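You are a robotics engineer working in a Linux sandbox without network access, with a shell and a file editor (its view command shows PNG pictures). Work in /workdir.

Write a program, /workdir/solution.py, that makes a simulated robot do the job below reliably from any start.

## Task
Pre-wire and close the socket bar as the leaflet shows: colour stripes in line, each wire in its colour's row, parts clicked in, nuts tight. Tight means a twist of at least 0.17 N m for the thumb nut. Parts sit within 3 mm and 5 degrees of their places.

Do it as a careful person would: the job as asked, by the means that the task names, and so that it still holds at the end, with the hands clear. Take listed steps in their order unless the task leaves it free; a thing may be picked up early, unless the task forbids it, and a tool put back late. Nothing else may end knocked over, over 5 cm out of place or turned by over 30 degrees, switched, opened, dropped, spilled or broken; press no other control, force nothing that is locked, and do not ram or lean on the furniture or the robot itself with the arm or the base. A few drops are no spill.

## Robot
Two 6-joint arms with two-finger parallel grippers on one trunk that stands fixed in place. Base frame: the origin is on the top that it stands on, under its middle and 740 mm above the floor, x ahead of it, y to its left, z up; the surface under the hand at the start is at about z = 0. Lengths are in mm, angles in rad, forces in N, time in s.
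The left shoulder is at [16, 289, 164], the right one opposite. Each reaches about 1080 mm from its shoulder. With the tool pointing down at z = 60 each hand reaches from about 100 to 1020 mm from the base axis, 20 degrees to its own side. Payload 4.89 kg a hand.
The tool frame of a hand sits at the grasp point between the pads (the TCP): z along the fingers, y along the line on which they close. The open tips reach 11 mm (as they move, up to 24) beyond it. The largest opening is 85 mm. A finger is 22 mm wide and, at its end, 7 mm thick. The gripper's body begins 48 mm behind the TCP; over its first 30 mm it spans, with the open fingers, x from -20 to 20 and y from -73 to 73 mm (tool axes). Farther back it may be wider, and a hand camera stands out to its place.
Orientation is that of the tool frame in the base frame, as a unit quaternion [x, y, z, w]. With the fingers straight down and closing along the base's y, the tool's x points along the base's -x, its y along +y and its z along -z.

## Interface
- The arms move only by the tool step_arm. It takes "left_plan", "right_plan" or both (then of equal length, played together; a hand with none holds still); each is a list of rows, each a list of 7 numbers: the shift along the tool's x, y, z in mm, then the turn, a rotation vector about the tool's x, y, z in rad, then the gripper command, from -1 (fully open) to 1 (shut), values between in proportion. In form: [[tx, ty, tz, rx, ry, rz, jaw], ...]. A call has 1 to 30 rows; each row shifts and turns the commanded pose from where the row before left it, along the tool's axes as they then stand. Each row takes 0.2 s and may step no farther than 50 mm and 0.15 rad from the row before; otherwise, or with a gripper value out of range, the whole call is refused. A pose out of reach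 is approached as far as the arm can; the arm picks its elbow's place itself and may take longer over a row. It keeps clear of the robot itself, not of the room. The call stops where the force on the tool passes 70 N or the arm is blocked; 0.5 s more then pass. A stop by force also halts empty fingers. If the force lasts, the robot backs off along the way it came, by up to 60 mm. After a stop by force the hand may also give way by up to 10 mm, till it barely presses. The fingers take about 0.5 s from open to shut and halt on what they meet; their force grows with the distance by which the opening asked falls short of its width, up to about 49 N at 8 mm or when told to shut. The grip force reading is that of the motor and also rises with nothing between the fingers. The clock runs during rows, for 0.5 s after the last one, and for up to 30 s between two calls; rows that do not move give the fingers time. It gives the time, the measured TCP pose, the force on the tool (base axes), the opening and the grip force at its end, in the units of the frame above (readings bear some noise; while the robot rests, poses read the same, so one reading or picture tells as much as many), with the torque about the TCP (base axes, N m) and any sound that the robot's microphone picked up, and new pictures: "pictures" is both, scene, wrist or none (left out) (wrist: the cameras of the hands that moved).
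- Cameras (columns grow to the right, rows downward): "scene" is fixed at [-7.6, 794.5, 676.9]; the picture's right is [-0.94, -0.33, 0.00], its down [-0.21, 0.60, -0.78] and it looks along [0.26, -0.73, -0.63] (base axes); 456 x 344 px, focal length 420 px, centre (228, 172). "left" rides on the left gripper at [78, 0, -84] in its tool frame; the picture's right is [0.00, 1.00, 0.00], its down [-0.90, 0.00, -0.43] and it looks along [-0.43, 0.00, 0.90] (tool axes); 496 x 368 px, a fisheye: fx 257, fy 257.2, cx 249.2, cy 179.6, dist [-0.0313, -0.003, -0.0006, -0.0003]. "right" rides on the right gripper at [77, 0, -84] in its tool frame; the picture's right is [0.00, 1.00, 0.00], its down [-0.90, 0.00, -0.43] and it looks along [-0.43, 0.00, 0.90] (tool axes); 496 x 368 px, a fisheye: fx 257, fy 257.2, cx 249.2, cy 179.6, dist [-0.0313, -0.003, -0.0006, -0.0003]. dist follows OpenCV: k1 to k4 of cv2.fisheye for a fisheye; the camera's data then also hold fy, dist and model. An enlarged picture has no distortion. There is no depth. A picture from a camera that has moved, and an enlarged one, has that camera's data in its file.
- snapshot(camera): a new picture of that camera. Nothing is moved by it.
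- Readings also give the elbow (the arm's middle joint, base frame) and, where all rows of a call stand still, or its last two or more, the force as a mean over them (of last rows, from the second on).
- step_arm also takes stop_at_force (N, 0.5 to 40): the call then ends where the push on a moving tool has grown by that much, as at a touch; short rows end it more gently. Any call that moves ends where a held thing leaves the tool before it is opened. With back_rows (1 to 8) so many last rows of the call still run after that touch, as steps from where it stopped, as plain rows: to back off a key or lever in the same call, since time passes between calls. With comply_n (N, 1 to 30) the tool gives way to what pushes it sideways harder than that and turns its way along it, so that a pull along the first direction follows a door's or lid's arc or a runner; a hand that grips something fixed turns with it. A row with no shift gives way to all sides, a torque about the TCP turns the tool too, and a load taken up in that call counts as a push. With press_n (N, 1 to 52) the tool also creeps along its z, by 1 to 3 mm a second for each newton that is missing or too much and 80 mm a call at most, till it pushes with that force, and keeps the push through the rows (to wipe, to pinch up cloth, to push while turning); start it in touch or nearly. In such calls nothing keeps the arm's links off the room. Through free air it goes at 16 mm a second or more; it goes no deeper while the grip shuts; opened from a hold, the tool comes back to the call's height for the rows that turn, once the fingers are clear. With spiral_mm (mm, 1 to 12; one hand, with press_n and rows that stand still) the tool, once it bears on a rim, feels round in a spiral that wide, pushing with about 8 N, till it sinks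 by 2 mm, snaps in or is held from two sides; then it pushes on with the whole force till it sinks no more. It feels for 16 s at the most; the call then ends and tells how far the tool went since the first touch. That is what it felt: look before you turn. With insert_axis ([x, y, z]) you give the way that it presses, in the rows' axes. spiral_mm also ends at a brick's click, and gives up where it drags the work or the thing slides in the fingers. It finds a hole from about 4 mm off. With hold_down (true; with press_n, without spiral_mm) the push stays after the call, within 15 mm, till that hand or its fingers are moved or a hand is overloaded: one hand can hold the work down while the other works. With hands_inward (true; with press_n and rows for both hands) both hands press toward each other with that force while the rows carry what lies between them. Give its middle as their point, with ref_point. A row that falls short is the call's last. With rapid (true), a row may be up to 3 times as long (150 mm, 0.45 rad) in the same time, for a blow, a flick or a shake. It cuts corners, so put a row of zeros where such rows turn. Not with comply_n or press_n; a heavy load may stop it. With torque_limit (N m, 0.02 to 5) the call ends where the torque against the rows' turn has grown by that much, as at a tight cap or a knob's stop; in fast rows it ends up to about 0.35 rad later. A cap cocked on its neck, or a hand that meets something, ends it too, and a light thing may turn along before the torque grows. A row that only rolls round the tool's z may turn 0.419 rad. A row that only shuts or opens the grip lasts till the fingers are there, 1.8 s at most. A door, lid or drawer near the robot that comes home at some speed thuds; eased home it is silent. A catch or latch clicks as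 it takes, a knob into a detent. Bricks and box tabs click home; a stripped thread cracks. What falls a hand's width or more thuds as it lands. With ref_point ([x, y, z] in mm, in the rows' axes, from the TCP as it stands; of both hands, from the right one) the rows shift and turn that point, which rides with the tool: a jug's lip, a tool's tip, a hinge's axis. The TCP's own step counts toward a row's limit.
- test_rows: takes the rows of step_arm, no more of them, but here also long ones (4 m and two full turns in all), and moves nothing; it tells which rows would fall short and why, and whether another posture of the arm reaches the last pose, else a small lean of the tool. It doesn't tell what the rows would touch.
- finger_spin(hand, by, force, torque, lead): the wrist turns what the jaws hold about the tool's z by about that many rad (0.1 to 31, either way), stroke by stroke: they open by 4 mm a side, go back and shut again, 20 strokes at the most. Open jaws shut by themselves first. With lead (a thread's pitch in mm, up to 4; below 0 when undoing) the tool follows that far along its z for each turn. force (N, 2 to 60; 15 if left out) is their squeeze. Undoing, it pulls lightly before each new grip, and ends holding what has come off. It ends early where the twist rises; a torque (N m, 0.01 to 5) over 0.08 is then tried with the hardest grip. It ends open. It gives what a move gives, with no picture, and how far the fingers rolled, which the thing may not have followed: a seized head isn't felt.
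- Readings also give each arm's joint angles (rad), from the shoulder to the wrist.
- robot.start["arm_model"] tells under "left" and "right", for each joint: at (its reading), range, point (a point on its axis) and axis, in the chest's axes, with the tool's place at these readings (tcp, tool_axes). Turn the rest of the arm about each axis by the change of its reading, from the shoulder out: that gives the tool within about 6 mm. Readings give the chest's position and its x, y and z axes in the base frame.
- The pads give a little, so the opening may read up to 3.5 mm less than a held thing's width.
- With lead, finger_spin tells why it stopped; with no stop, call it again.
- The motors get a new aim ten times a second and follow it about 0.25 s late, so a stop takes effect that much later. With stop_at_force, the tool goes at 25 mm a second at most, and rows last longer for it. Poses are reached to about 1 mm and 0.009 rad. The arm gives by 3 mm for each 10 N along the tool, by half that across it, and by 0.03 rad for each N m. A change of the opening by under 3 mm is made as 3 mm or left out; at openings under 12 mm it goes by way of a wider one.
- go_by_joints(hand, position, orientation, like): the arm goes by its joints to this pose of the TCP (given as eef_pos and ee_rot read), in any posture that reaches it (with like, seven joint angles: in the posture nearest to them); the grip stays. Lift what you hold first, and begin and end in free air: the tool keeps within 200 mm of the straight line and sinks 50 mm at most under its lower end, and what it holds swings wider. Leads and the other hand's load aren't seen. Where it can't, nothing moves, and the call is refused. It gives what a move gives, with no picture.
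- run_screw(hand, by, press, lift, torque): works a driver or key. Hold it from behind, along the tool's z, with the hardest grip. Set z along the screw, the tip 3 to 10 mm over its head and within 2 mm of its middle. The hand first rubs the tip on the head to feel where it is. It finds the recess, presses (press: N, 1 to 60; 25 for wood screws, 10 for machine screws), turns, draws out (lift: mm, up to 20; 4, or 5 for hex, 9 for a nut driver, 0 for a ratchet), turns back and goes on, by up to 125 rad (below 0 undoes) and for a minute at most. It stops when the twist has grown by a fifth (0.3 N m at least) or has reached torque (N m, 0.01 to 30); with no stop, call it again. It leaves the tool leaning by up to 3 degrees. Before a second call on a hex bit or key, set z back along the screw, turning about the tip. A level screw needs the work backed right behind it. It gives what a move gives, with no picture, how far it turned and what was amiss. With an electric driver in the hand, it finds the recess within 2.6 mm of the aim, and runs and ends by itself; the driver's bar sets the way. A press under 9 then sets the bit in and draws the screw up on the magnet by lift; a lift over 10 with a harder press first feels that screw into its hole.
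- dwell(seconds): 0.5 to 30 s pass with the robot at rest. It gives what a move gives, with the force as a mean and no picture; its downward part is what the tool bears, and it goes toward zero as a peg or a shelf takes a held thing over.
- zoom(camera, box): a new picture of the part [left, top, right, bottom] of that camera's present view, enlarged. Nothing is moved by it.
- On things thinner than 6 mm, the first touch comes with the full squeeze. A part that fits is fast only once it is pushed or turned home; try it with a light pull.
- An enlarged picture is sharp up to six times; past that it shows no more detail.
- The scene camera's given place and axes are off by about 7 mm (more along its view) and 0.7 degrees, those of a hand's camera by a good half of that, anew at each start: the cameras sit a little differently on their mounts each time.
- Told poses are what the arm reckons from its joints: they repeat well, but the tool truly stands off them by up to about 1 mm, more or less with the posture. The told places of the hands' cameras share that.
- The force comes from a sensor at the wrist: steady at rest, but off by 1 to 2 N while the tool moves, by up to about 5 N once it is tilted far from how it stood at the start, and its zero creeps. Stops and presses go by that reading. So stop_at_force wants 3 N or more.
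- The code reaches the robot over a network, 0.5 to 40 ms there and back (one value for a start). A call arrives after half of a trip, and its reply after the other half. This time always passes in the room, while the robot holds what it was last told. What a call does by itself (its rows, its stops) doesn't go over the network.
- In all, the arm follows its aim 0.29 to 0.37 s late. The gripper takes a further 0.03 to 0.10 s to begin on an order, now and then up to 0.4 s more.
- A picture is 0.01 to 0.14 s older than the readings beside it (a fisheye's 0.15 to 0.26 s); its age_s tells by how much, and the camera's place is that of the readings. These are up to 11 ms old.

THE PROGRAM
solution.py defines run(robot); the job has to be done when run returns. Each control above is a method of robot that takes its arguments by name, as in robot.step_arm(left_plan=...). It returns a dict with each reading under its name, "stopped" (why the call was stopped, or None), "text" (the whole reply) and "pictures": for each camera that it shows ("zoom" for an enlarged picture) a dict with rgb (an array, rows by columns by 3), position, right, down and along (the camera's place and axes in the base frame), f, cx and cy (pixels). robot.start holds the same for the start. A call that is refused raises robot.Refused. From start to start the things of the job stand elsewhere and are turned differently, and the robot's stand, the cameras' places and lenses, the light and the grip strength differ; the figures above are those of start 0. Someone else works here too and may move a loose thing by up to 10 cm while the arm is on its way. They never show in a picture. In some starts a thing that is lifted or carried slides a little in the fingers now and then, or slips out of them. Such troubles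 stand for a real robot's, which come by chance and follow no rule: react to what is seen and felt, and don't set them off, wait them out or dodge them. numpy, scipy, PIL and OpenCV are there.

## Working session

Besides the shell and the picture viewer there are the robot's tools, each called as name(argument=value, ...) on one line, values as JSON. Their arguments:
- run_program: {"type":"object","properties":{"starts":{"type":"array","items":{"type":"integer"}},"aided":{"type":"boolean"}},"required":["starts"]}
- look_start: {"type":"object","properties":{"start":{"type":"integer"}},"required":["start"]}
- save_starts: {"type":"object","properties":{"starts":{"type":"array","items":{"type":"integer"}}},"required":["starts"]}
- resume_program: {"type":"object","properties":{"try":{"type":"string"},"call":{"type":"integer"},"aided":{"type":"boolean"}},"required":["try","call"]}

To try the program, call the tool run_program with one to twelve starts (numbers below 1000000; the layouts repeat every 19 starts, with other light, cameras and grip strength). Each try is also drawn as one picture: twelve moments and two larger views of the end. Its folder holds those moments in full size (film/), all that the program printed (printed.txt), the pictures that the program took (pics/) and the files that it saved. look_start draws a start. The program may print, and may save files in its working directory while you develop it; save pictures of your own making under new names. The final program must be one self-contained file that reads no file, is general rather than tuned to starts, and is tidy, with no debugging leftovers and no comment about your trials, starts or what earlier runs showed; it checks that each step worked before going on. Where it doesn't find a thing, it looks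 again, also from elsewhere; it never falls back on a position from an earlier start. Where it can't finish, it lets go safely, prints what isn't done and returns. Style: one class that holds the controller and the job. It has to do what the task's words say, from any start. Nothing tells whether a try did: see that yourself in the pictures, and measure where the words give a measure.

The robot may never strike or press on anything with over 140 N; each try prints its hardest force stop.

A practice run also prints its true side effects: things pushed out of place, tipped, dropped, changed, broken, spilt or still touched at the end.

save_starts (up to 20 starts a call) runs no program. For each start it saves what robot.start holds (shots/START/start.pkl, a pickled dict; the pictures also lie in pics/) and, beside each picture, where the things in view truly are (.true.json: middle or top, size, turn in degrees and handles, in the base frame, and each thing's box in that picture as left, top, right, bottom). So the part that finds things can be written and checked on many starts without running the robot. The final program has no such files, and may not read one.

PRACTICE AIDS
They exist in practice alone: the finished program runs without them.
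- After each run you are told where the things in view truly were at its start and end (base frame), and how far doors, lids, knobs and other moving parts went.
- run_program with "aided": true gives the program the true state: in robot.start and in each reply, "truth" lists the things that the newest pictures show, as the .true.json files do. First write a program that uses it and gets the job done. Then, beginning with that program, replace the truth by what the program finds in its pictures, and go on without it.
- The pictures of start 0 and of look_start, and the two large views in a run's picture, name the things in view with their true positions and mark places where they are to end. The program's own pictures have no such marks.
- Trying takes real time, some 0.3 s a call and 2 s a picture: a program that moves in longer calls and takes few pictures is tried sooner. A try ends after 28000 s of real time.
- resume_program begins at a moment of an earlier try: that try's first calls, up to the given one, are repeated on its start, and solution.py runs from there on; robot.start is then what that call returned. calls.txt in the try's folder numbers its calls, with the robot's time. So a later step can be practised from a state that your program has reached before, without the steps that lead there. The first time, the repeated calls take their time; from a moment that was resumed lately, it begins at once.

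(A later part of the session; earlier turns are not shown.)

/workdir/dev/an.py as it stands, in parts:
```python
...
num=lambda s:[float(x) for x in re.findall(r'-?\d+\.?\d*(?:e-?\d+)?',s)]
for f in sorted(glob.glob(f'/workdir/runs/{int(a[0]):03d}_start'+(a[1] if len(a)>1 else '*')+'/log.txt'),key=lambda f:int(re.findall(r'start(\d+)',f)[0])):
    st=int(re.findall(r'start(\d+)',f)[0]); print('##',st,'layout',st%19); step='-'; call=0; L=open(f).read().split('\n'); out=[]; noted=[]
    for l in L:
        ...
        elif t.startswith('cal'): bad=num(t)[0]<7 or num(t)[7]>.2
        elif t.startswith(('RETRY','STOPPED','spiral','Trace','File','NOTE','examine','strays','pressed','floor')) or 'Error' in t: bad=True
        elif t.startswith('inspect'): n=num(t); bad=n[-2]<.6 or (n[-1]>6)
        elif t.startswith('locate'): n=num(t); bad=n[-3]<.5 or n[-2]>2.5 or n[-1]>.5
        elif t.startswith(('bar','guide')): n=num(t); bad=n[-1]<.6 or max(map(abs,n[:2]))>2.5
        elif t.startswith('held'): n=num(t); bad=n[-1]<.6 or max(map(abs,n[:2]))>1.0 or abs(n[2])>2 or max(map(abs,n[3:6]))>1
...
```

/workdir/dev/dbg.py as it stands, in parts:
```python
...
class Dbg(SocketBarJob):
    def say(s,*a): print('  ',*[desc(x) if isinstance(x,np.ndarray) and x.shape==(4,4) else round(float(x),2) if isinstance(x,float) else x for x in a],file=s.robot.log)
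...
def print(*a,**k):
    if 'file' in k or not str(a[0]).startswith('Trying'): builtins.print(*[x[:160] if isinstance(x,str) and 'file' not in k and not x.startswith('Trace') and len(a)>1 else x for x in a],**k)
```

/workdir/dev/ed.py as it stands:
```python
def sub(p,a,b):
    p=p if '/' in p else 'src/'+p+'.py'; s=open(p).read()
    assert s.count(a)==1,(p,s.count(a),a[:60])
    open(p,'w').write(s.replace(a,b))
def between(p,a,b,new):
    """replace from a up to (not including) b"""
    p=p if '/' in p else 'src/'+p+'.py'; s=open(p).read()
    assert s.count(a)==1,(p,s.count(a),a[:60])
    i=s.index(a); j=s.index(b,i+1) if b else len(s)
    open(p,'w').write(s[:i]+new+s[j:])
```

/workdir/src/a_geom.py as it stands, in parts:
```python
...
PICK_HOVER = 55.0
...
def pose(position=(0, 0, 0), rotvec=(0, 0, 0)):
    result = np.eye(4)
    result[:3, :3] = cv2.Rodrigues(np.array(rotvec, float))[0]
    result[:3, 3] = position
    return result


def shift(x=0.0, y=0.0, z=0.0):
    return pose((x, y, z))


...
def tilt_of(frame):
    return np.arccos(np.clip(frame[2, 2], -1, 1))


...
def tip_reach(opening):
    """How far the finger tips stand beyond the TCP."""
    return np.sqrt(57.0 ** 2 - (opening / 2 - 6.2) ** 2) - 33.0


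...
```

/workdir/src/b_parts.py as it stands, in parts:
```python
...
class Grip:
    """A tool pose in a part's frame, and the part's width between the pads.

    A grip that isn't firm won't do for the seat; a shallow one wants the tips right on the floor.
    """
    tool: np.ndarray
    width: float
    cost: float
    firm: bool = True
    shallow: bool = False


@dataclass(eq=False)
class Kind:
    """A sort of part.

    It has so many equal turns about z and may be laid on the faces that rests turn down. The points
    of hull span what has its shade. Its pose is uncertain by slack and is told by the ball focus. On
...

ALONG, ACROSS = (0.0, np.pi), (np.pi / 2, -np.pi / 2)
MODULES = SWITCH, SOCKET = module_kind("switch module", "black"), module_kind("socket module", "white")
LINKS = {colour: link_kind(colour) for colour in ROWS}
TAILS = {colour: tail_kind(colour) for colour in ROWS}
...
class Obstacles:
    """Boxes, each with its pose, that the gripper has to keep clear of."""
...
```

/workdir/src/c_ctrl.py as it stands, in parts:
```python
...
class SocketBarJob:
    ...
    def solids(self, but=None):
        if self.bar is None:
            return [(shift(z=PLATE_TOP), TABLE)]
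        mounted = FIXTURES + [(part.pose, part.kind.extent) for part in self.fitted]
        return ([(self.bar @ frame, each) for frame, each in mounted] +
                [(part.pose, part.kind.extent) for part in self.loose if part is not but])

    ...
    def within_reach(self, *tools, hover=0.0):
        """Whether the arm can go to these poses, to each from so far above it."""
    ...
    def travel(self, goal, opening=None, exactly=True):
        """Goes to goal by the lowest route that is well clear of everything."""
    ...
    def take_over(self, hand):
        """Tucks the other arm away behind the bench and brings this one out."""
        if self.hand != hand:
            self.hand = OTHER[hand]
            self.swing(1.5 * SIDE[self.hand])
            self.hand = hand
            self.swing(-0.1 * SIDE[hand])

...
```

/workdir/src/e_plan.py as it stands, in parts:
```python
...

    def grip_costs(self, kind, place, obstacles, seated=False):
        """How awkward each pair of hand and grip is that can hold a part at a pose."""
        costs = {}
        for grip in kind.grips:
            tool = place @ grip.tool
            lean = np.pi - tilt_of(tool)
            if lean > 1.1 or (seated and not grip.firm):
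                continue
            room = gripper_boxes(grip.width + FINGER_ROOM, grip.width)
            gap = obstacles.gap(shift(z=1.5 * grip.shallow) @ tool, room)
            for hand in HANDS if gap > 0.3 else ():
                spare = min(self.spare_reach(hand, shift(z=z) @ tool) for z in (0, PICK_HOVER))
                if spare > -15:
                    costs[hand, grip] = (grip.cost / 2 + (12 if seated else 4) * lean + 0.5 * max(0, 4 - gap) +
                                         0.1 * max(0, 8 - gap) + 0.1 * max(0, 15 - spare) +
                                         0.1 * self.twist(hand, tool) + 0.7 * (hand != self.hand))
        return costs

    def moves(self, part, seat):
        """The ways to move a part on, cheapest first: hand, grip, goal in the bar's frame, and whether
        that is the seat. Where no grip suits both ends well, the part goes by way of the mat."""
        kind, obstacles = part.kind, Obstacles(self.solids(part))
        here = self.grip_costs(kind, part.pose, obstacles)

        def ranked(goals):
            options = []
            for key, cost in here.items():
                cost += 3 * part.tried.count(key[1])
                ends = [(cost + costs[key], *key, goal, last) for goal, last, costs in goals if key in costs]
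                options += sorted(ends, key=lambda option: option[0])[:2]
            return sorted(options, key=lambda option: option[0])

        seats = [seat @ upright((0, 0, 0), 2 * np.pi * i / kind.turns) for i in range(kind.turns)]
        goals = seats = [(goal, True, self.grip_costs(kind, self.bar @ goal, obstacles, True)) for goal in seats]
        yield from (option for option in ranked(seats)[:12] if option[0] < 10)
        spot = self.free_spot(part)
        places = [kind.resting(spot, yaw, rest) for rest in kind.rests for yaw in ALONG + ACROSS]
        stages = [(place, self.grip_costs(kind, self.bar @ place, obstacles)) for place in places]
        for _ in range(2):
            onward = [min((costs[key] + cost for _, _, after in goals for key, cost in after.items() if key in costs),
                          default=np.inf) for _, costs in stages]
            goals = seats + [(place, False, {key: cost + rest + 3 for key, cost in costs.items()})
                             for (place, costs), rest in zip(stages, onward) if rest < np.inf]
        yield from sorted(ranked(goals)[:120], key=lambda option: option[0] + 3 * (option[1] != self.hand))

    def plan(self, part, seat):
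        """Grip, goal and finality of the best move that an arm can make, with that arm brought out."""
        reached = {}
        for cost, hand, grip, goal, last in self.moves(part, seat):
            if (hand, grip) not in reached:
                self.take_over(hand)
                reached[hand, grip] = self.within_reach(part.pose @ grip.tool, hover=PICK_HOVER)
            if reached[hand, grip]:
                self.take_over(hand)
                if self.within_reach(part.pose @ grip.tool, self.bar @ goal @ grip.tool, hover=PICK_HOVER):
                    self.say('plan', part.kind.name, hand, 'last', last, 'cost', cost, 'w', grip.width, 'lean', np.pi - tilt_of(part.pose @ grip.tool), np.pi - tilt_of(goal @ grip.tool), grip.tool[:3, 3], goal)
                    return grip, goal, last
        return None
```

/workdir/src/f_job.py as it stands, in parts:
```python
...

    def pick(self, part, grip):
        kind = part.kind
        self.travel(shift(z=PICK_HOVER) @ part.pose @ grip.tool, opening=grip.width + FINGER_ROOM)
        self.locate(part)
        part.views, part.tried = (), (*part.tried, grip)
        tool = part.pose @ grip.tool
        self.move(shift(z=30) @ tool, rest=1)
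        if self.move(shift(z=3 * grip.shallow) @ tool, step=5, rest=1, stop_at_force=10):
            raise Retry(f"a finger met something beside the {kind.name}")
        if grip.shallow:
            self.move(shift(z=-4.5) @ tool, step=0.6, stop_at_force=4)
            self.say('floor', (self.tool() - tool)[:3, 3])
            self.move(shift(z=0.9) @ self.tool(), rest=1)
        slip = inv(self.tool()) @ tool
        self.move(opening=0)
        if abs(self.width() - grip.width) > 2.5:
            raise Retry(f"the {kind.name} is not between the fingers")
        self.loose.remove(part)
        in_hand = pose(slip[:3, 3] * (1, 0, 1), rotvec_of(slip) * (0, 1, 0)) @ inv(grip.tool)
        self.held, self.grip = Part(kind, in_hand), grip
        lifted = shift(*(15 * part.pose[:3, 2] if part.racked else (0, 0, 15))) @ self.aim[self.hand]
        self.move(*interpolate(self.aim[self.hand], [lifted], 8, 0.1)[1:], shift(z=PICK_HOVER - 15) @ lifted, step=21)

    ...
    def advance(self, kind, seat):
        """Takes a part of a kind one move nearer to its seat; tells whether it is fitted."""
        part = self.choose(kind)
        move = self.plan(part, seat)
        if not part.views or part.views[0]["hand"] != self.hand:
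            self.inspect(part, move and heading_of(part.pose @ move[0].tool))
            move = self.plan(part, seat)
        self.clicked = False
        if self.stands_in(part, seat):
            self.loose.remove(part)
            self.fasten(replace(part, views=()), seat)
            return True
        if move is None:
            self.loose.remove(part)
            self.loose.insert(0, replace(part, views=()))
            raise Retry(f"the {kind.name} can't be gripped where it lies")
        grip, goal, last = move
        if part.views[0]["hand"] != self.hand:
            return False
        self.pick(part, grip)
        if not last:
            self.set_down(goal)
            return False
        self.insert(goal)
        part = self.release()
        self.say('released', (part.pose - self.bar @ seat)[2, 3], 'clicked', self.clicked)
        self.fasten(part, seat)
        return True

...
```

View /workdir/dev/a.png

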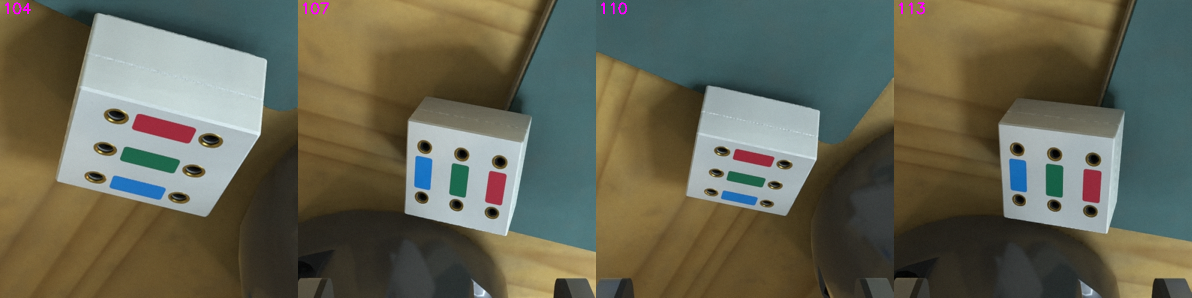

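```bash
cd /workdir && python3 dev/an.py 43.11 125 46; python3 dev/an.py 43.13 125 36
```

```text
## 11 layout 11
  0/93 bar [ 0. -0. 0.] r[0. 0.] yaw -0.00 0.0
  2/147 bar [ 0. -0. 0.] r[0. 0.] yaw 0.00 0.0
  4/197 NOTE dropped at [285.49 -69.58 104.68]
  4/197 RETRY dropped on purpose
  4/202 strays [252.03 -24.23 20.06] [ 345.46 -199.52 20.06] [ 301.73 -249.55 20.06] [ 248.87 -249.51 20.06]
  4/211 examine green link [191.65 -28.02 9.43] r[-76.37 -34.99] yaw -80.57 misfit 0.28 share 0.4 from [252.03 -24.23 20.06]
  4/221 examine green link [ 376.57 -169.98 47.8 ] r[152.71 -2.09] yaw 131.20 misfit 1.76 share 0.58 from [ 345.46 -199.52 20.06]
  4/231 examine green link [ 264.89 -238.51 26.41] r[-135.71 6.06] yaw -179.57 misfit 2.49 share 0.52 from [ 301.73 -249.55 20.06]
  4/234 strays [252.38 -24.1 20.06] [ 344.9 -164.54 20.06] [400.11 21.9 20.06] [ 256.23 -248.98 20.06] [ 302.35 -248.95 20.06]
  4/244 examine green link [222.54 -11.07 -6.82] r[-91.74 2.39] yaw 167.96 misfit 0.82 share 0.4 from [252.38 -24.1 20.06]
  4/254 examine green link [ 364.8 -219.04 7.24] r[-67.28 -4.23] yaw 19.30 misfit 1.29 share 0.58 from [ 344.9 -164.54 20.06]
  4/264 examine green link [348.5 49.12 5.57] r[ 76.42 -60.64] yaw -0.62 misfit 0.78 share 0.51 from [400.11 21.9 20.06]
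  4/268 strays [251.1 -23.53 20.06]
  4/277 examine green link [230.4 -18.27 5.4 ] r[74.12 -1.37] yaw -88.98 misfit 1.03 share 0.45 from [251.1 -23.53 20.06]
  7/358 NOTE dropped at [277.54 -82.1 105.6 ]
  7/358 RETRY dropped on purpose
  7/363 strays [286.79 -74.1 20.05] [251.98 -25.11 20.05] [ 302.06 -249.58 20.05] [ 248.38 -249.51 20.05]
  7/372 examine green link [309.43 -68.45 19.63] r[-90.14 -0.05] yaw 102.56 misfit 1.05 share 0.99 from [286.79 -74.1 20.05]
  7/382 examine green link [200.44 2.16 -13.25] r[106.09 -12.52] yaw 30.75 misfit 0.9 share 0.48 from [251.98 -25.11 20.05]
  7/392 examine green link [ 266.76 -241.32 28.54] r[-144.15 3.5 ] yaw 177.91 misfit 2.66 share 0.61 from [ 302.06 -249.58 20.05]
  7/395 strays [287.61 -70.21 20.05] [251.84 -24.05 20.05] [ 251.21 -248.71 20.05] [ 302.64 -248.77 20.05] [ 337.89 -249.08 20.05]
  7/405 examine green link [309.49 -68.5 19.34] r[89.63 0.03] yaw -77.41 misfit -0.0 share 0.98 from [287.61 -70.21 20.05]
  7/405 plan green link right last True cost 20.22 w 27.3 lean 1.04 0.52 
  7/412 floor [ 0.7 -0.34 -2.39]
  7/414 RETRY the green link is not between the fingers
  7/416 plan green link right last True cost 21.42 w 27.3 lean 0.89 0.66 
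  7/428 examine green link [313.61 -78.78 19.82] r[90.37 -0.06] yaw -71.77 misfit 0.0 share 0.97 from [294.65 -71.82 19.4 ]
  7/429 plan green link right last True cost 21.75 w 27.3 lean 0.91 0.66 
  7/436 floor [ 1.25 -0.36 -1.7 ]
  7/438 RETRY the green link is not between the fingers
  7/440 plan green link right last True cost 21.34 w 27.3 lean 0.9 0.66 
  7/452 examine green link [318.34 -89.57 20.08] r[-91.33 0.28] yaw 112.47 misfit -0.0 share 0.92 from [299.15 -83.49 19.56]
  7/458 plan green link left last True cost 22.5 w 27.3 lean 1.07 0.52 
  7/458 plan green link left last True cost 21.1 w 27.3 lean 1.07 0.52 
  7/471 examine green link [318.54 -89.32 19.18] r[-89.73 0.62] yaw 112.88 misfit 0.0 share 0.94 from [304.32 -95.37 19.73]
  7/471 plan green link left last True cost 20.55 w 27.3 lean 1.04 0.52 
  7/479 floor [-0.1 -0.25 -1.87]
  8/524 strays
  8/527 strays [487.4 233.63 9.8 ]
  8/536 examine green link [486. 186.37 -15.72] r[34.3 60.25] yaw 125.29 misfit 0.69 share 0.56 from [487.4 233.63 9.8 ]
  8/539 strays [343.58 222.19 9.8 ] [343.59 112.48 9.8 ] [487.83 186.14 9.8 ]
  8/548 examine green link [316.04 257.77 17.36] r[-108.44 -0.86] yaw -89.60 misfit 2.07 share 0.43 from [343.58 222.19 9.8 ]
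  8/558 examine green link [356.93 69.33 32.43] r[149.4 3.42] yaw -93.28 misfit 1.72 share 0.36 from [343.59 112.48 9.8 ]
  ... 101
  8/915 examine green link [359.87 -88.76 -13.03] r[27.05 -2.26] yaw -91.22 misfit 0.04 share 0.69 from [352.55 -98.22 22.01]
  8/915 RETRY the green link can't be gripped where it lies
  8/915 STOPPED the green link could not be fitted
## 13 layout 13
  0/90 bar [ 0. -0. 0.] r[0. 0.] yaw -0.00 0.0
  1/109 locate socket module [351.7 554.61 26.4 ] r[0. 0.] yaw -74.30 1.0 d 0.16 misfit 2.74
  2/135 inspect socket module [247.85 527.51 8.89] r[0. 0.] yaw -132.27 0.72 d 20.62
  2/145 examine socket module [259.53 514.07 31.89] r[ 7.91 -10.11] yaw -127.88 misfit -1 share 0.93 from [257.74 518.19 11.4 ]
  4/207 NOTE dropped at [293.4 48.06 105.26]
  4/207 RETRY dropped on purpose
  4/212 strays
  4/215 strays [398.52 5.23 19.12] [312.77 178.75 19.12]
  4/225 examine green link [411.53 -18.88 55.92] r[ 96.59 -37.91] yaw 146.42 misfit 1.66 share 0.41 from [398.52 5.23 19.12]
  4/235 examine green link [325.14 192.89 36.87] r[-90.07 0.21] yaw 130.07 misfit 0.38 share 0.93 from [312.77 178.75 19.12]
  4/235 plan green link right last True cost 18.32 w 27.3 lean 1.05 0.52 
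  4/241 #241 403s step r [296.3, 171.4, 80.5] y39.9 t60.5 F[0.4, -3.2, 2.3] o38.9 g0.0 {'stop_at_force': 10} stopped in row 7 (right 
  4/241 RETRY a finger met something beside the green link
  4/243 plan green link right last True cost 18.79 w 27.3 lean 1.05 0.52 
  4/254 examine green link [325.05 192.99 36.7 ] r[-90.02 0.34] yaw 130.12 misfit 0.31 share 0.94 from [313.5 183.15 36.82]
  4/254 plan green link right last True cost 18.95 w 27.3 lean 1.05 0.52 
  4/261 #261 435s step r [296.6, 172.3, 79.7] y-139.8 t60.4 F[0.7, -3.6, 2.6] o38.9 g0.0 {'stop_at_force': 4} stopped in row 5 (right
  4/261 floor [ 0.16 3.16 22.05]
  4/263 RETRY the green link is not between the fingers
  4/265 plan green link right last True cost 21.08 w 27.3 lean 0.9 0.66 
  4/277 examine green link [325.1 192.85 37.55] r[-91.31 1.46] yaw 129.34 misfit 0.28 share 0.87 from [313.44 183.22 36.65]
  4/277 plan green link right last True cost 21.38 w 27.3 lean 0.93 0.66 
  4/284 floor [ 0.14 -0.32 -2.11]
  4/286 RETRY the green link is not between the fingers
  4/288 plan green link right last True cost 21.45 w 27.3 lean 0.92 0.66 
  4/299 examine green link [325. 192.97 37.03] r[89.85 -0.26] yaw -49.03 misfit 0.26 share 0.94 from [313.36 183.25 37.02]
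  4/299 plan green link right last True cost 18.18 w 27.3 lean 1.04 0.52 
  4/306 #306 514s step r [296.3, 171.2, 80.5] y41.3 t60.5 F[0.9, -3.2, 2.0] o38.9 g0.1 {'stop_at_force': 4} stopped in row 4 (right h
  4/306 floor [-0.44 2.46 22.53]
  4/308 RETRY the green link is not between the fingers
  4/310 plan green link right last True cost 18.95 w 27.3 lean 1.04 0.52 
  4/321 examine green link [325.06 193.04 37.58] r[-91.14 0.29] yaw 130.93 misfit 0.26 share 0.91 from [313.48 183.05 36.92]
  4/321 plan green link right last True cost 21.64 w 27.3 lean 0.93 0.66 
  ... 123
  8/944 examine green link [381.71 215.43 9.61] r[89.62 -0.17] yaw -66.54 misfit 2.56 share 0.94 from [359.01 208.24 9.56]
  8/947 strays
  8/952 STOPPED no green link is in sight
```

```bash
cd /workdir && PYTHONPATH=dev python3 - <<'EOP'
from ed import *
sub('b_parts','''    shallow: bool = False

''','''    shallow: bool = False

    def rolled(self, roll):
        """The tool pose with the closing line tipped by roll; the squeeze sets a block square again."""
        pads = shift(z=tip_reach(self.width) - 6)
        return self.tool @ pads @ pose(rotvec=(roll, 0, 0)) @ inv(pads)

''')
sub('e_plan','''def grip_costs(self, kind, place, obstacles, seated=False):''','''def grip_costs(self, kind, place, obstacles, seated=False, roll=0.0):''')
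sub('e_plan','''            tool = place @ grip.tool
''','''            tool = place @ grip.rolled(roll)
''')
between('e_plan','    def moves(self','        seats = [seat','''    def moves(self, part, seat):
        """The ways to move a part on, cheapest first: cost, hand, grip, its roll, goal in the bar's frame,
        and whether that is the seat. Where no grip suits both ends well, the part goes by way of the mat."""
        kind, obstacles = part.kind, Obstacles(self.solids(part))
        here = [(key, roll, cost + 10 * abs(roll) + 3 * part.tried.count(key[1]))
                for roll in (ROLLS if kind in MODULES else (0,))
                for key, cost in self.grip_costs(kind, part.pose, obstacles, roll=roll).items()]

        def ranked(goals):
            options = []
            for key, roll, cost in here:
                ends = [(cost + costs[key], *key, roll, goal, last) for goal, last, costs in goals if key in costs]
                options += sorted(ends, key=lambda option: option[0])[:2]
            return sorted(options, key=lambda option: option[0])

''')
sub('e_plan',"ranked(goals)[:120]","ranked(goals)[:200]")
between('e_plan','    def plan(self','','''    def plan(self, part, seat):
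        """Grip, roll, goal and finality of the best move that an arm can make, with that arm brought out."""
        reached = {}
        for cost, hand, grip, roll, goal, last in self.moves(part, seat):
            tool = part.pose @ grip.rolled(roll)
            if (hand, grip, roll) not in reached:
                self.take_over(hand)
                reached[hand, grip, roll] = self.within_reach(tool, hover=PICK_HOVER)
            if reached[hand, grip, roll]:
                self.take_over(hand)
                if self.within_reach(tool, self.bar @ goal @ grip.tool, hover=PICK_HOVER):
                    self.say('plan', part.kind.name, hand, 'last', last, 'cost', cost, 'w', grip.width, 'lean', np.pi - tilt_of(tool), np.pi - tilt_of(goal @ grip.tool), 'roll', roll, grip.tool[:3, 3], goal)
                    return grip, roll, goal, last
        return None
''')
sub('b_parts',"ALONG, ACROSS = (0.0, np.pi), (np.pi / 2, -np.pi / 2)\n","ALONG, ACROSS = (0.0, np.pi), (np.pi / 2, -np.pi / 2)\nROLLS = (0, 0.12, -0.12, 0.24, -0.24)\n")
sub('f_job','''    def pick(self, part, grip):
        kind = part.kind
        self.travel(shift(z=PICK_HOVER) @ part.pose @ grip.tool, opening''','''    def pick(self, part, grip, roll):
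        kind = part.kind
        self.travel(shift(z=PICK_HOVER) @ part.pose @ grip.rolled(roll), opening''')
sub('f_job',"        tool = part.pose @ grip.tool\n","        tool = part.pose @ grip.rolled(roll)\n")
sub('f_job',"grip, goal, last = move","grip, roll, goal, last = move")
sub('f_job',"self.pick(part, grip)","self.pick(part, grip, roll)")
sub('dev/an.py',"elif t.startswith(('bar','guide')): n=num(t); bad=n[-1]<.6","elif t.startswith(('bar','guide')): n=num(t); bad=0<n[-1]<.6")
sub('dev/an.py',"or n[-2]>2.5 or n[-1]>.5","or n[-2]>2.5")
sub('dev/an.py',"'spiral','Trace'","'Trace'")
sub('dev/an.py',"        elif t.startswith('inspect')","        elif t.startswith('spiral'): bad='True' not in t; spir+=1\n        elif t.startswith('inspect')")
sub('dev/an.py',"out=[]; noted=[]","out=[]; noted=[]; spir=0")
sub('dev/an.py',"    M=int(","    if spir: print('  spirals',spir)\n    M=int(")
EOP
./mk full
```

```text
built
```

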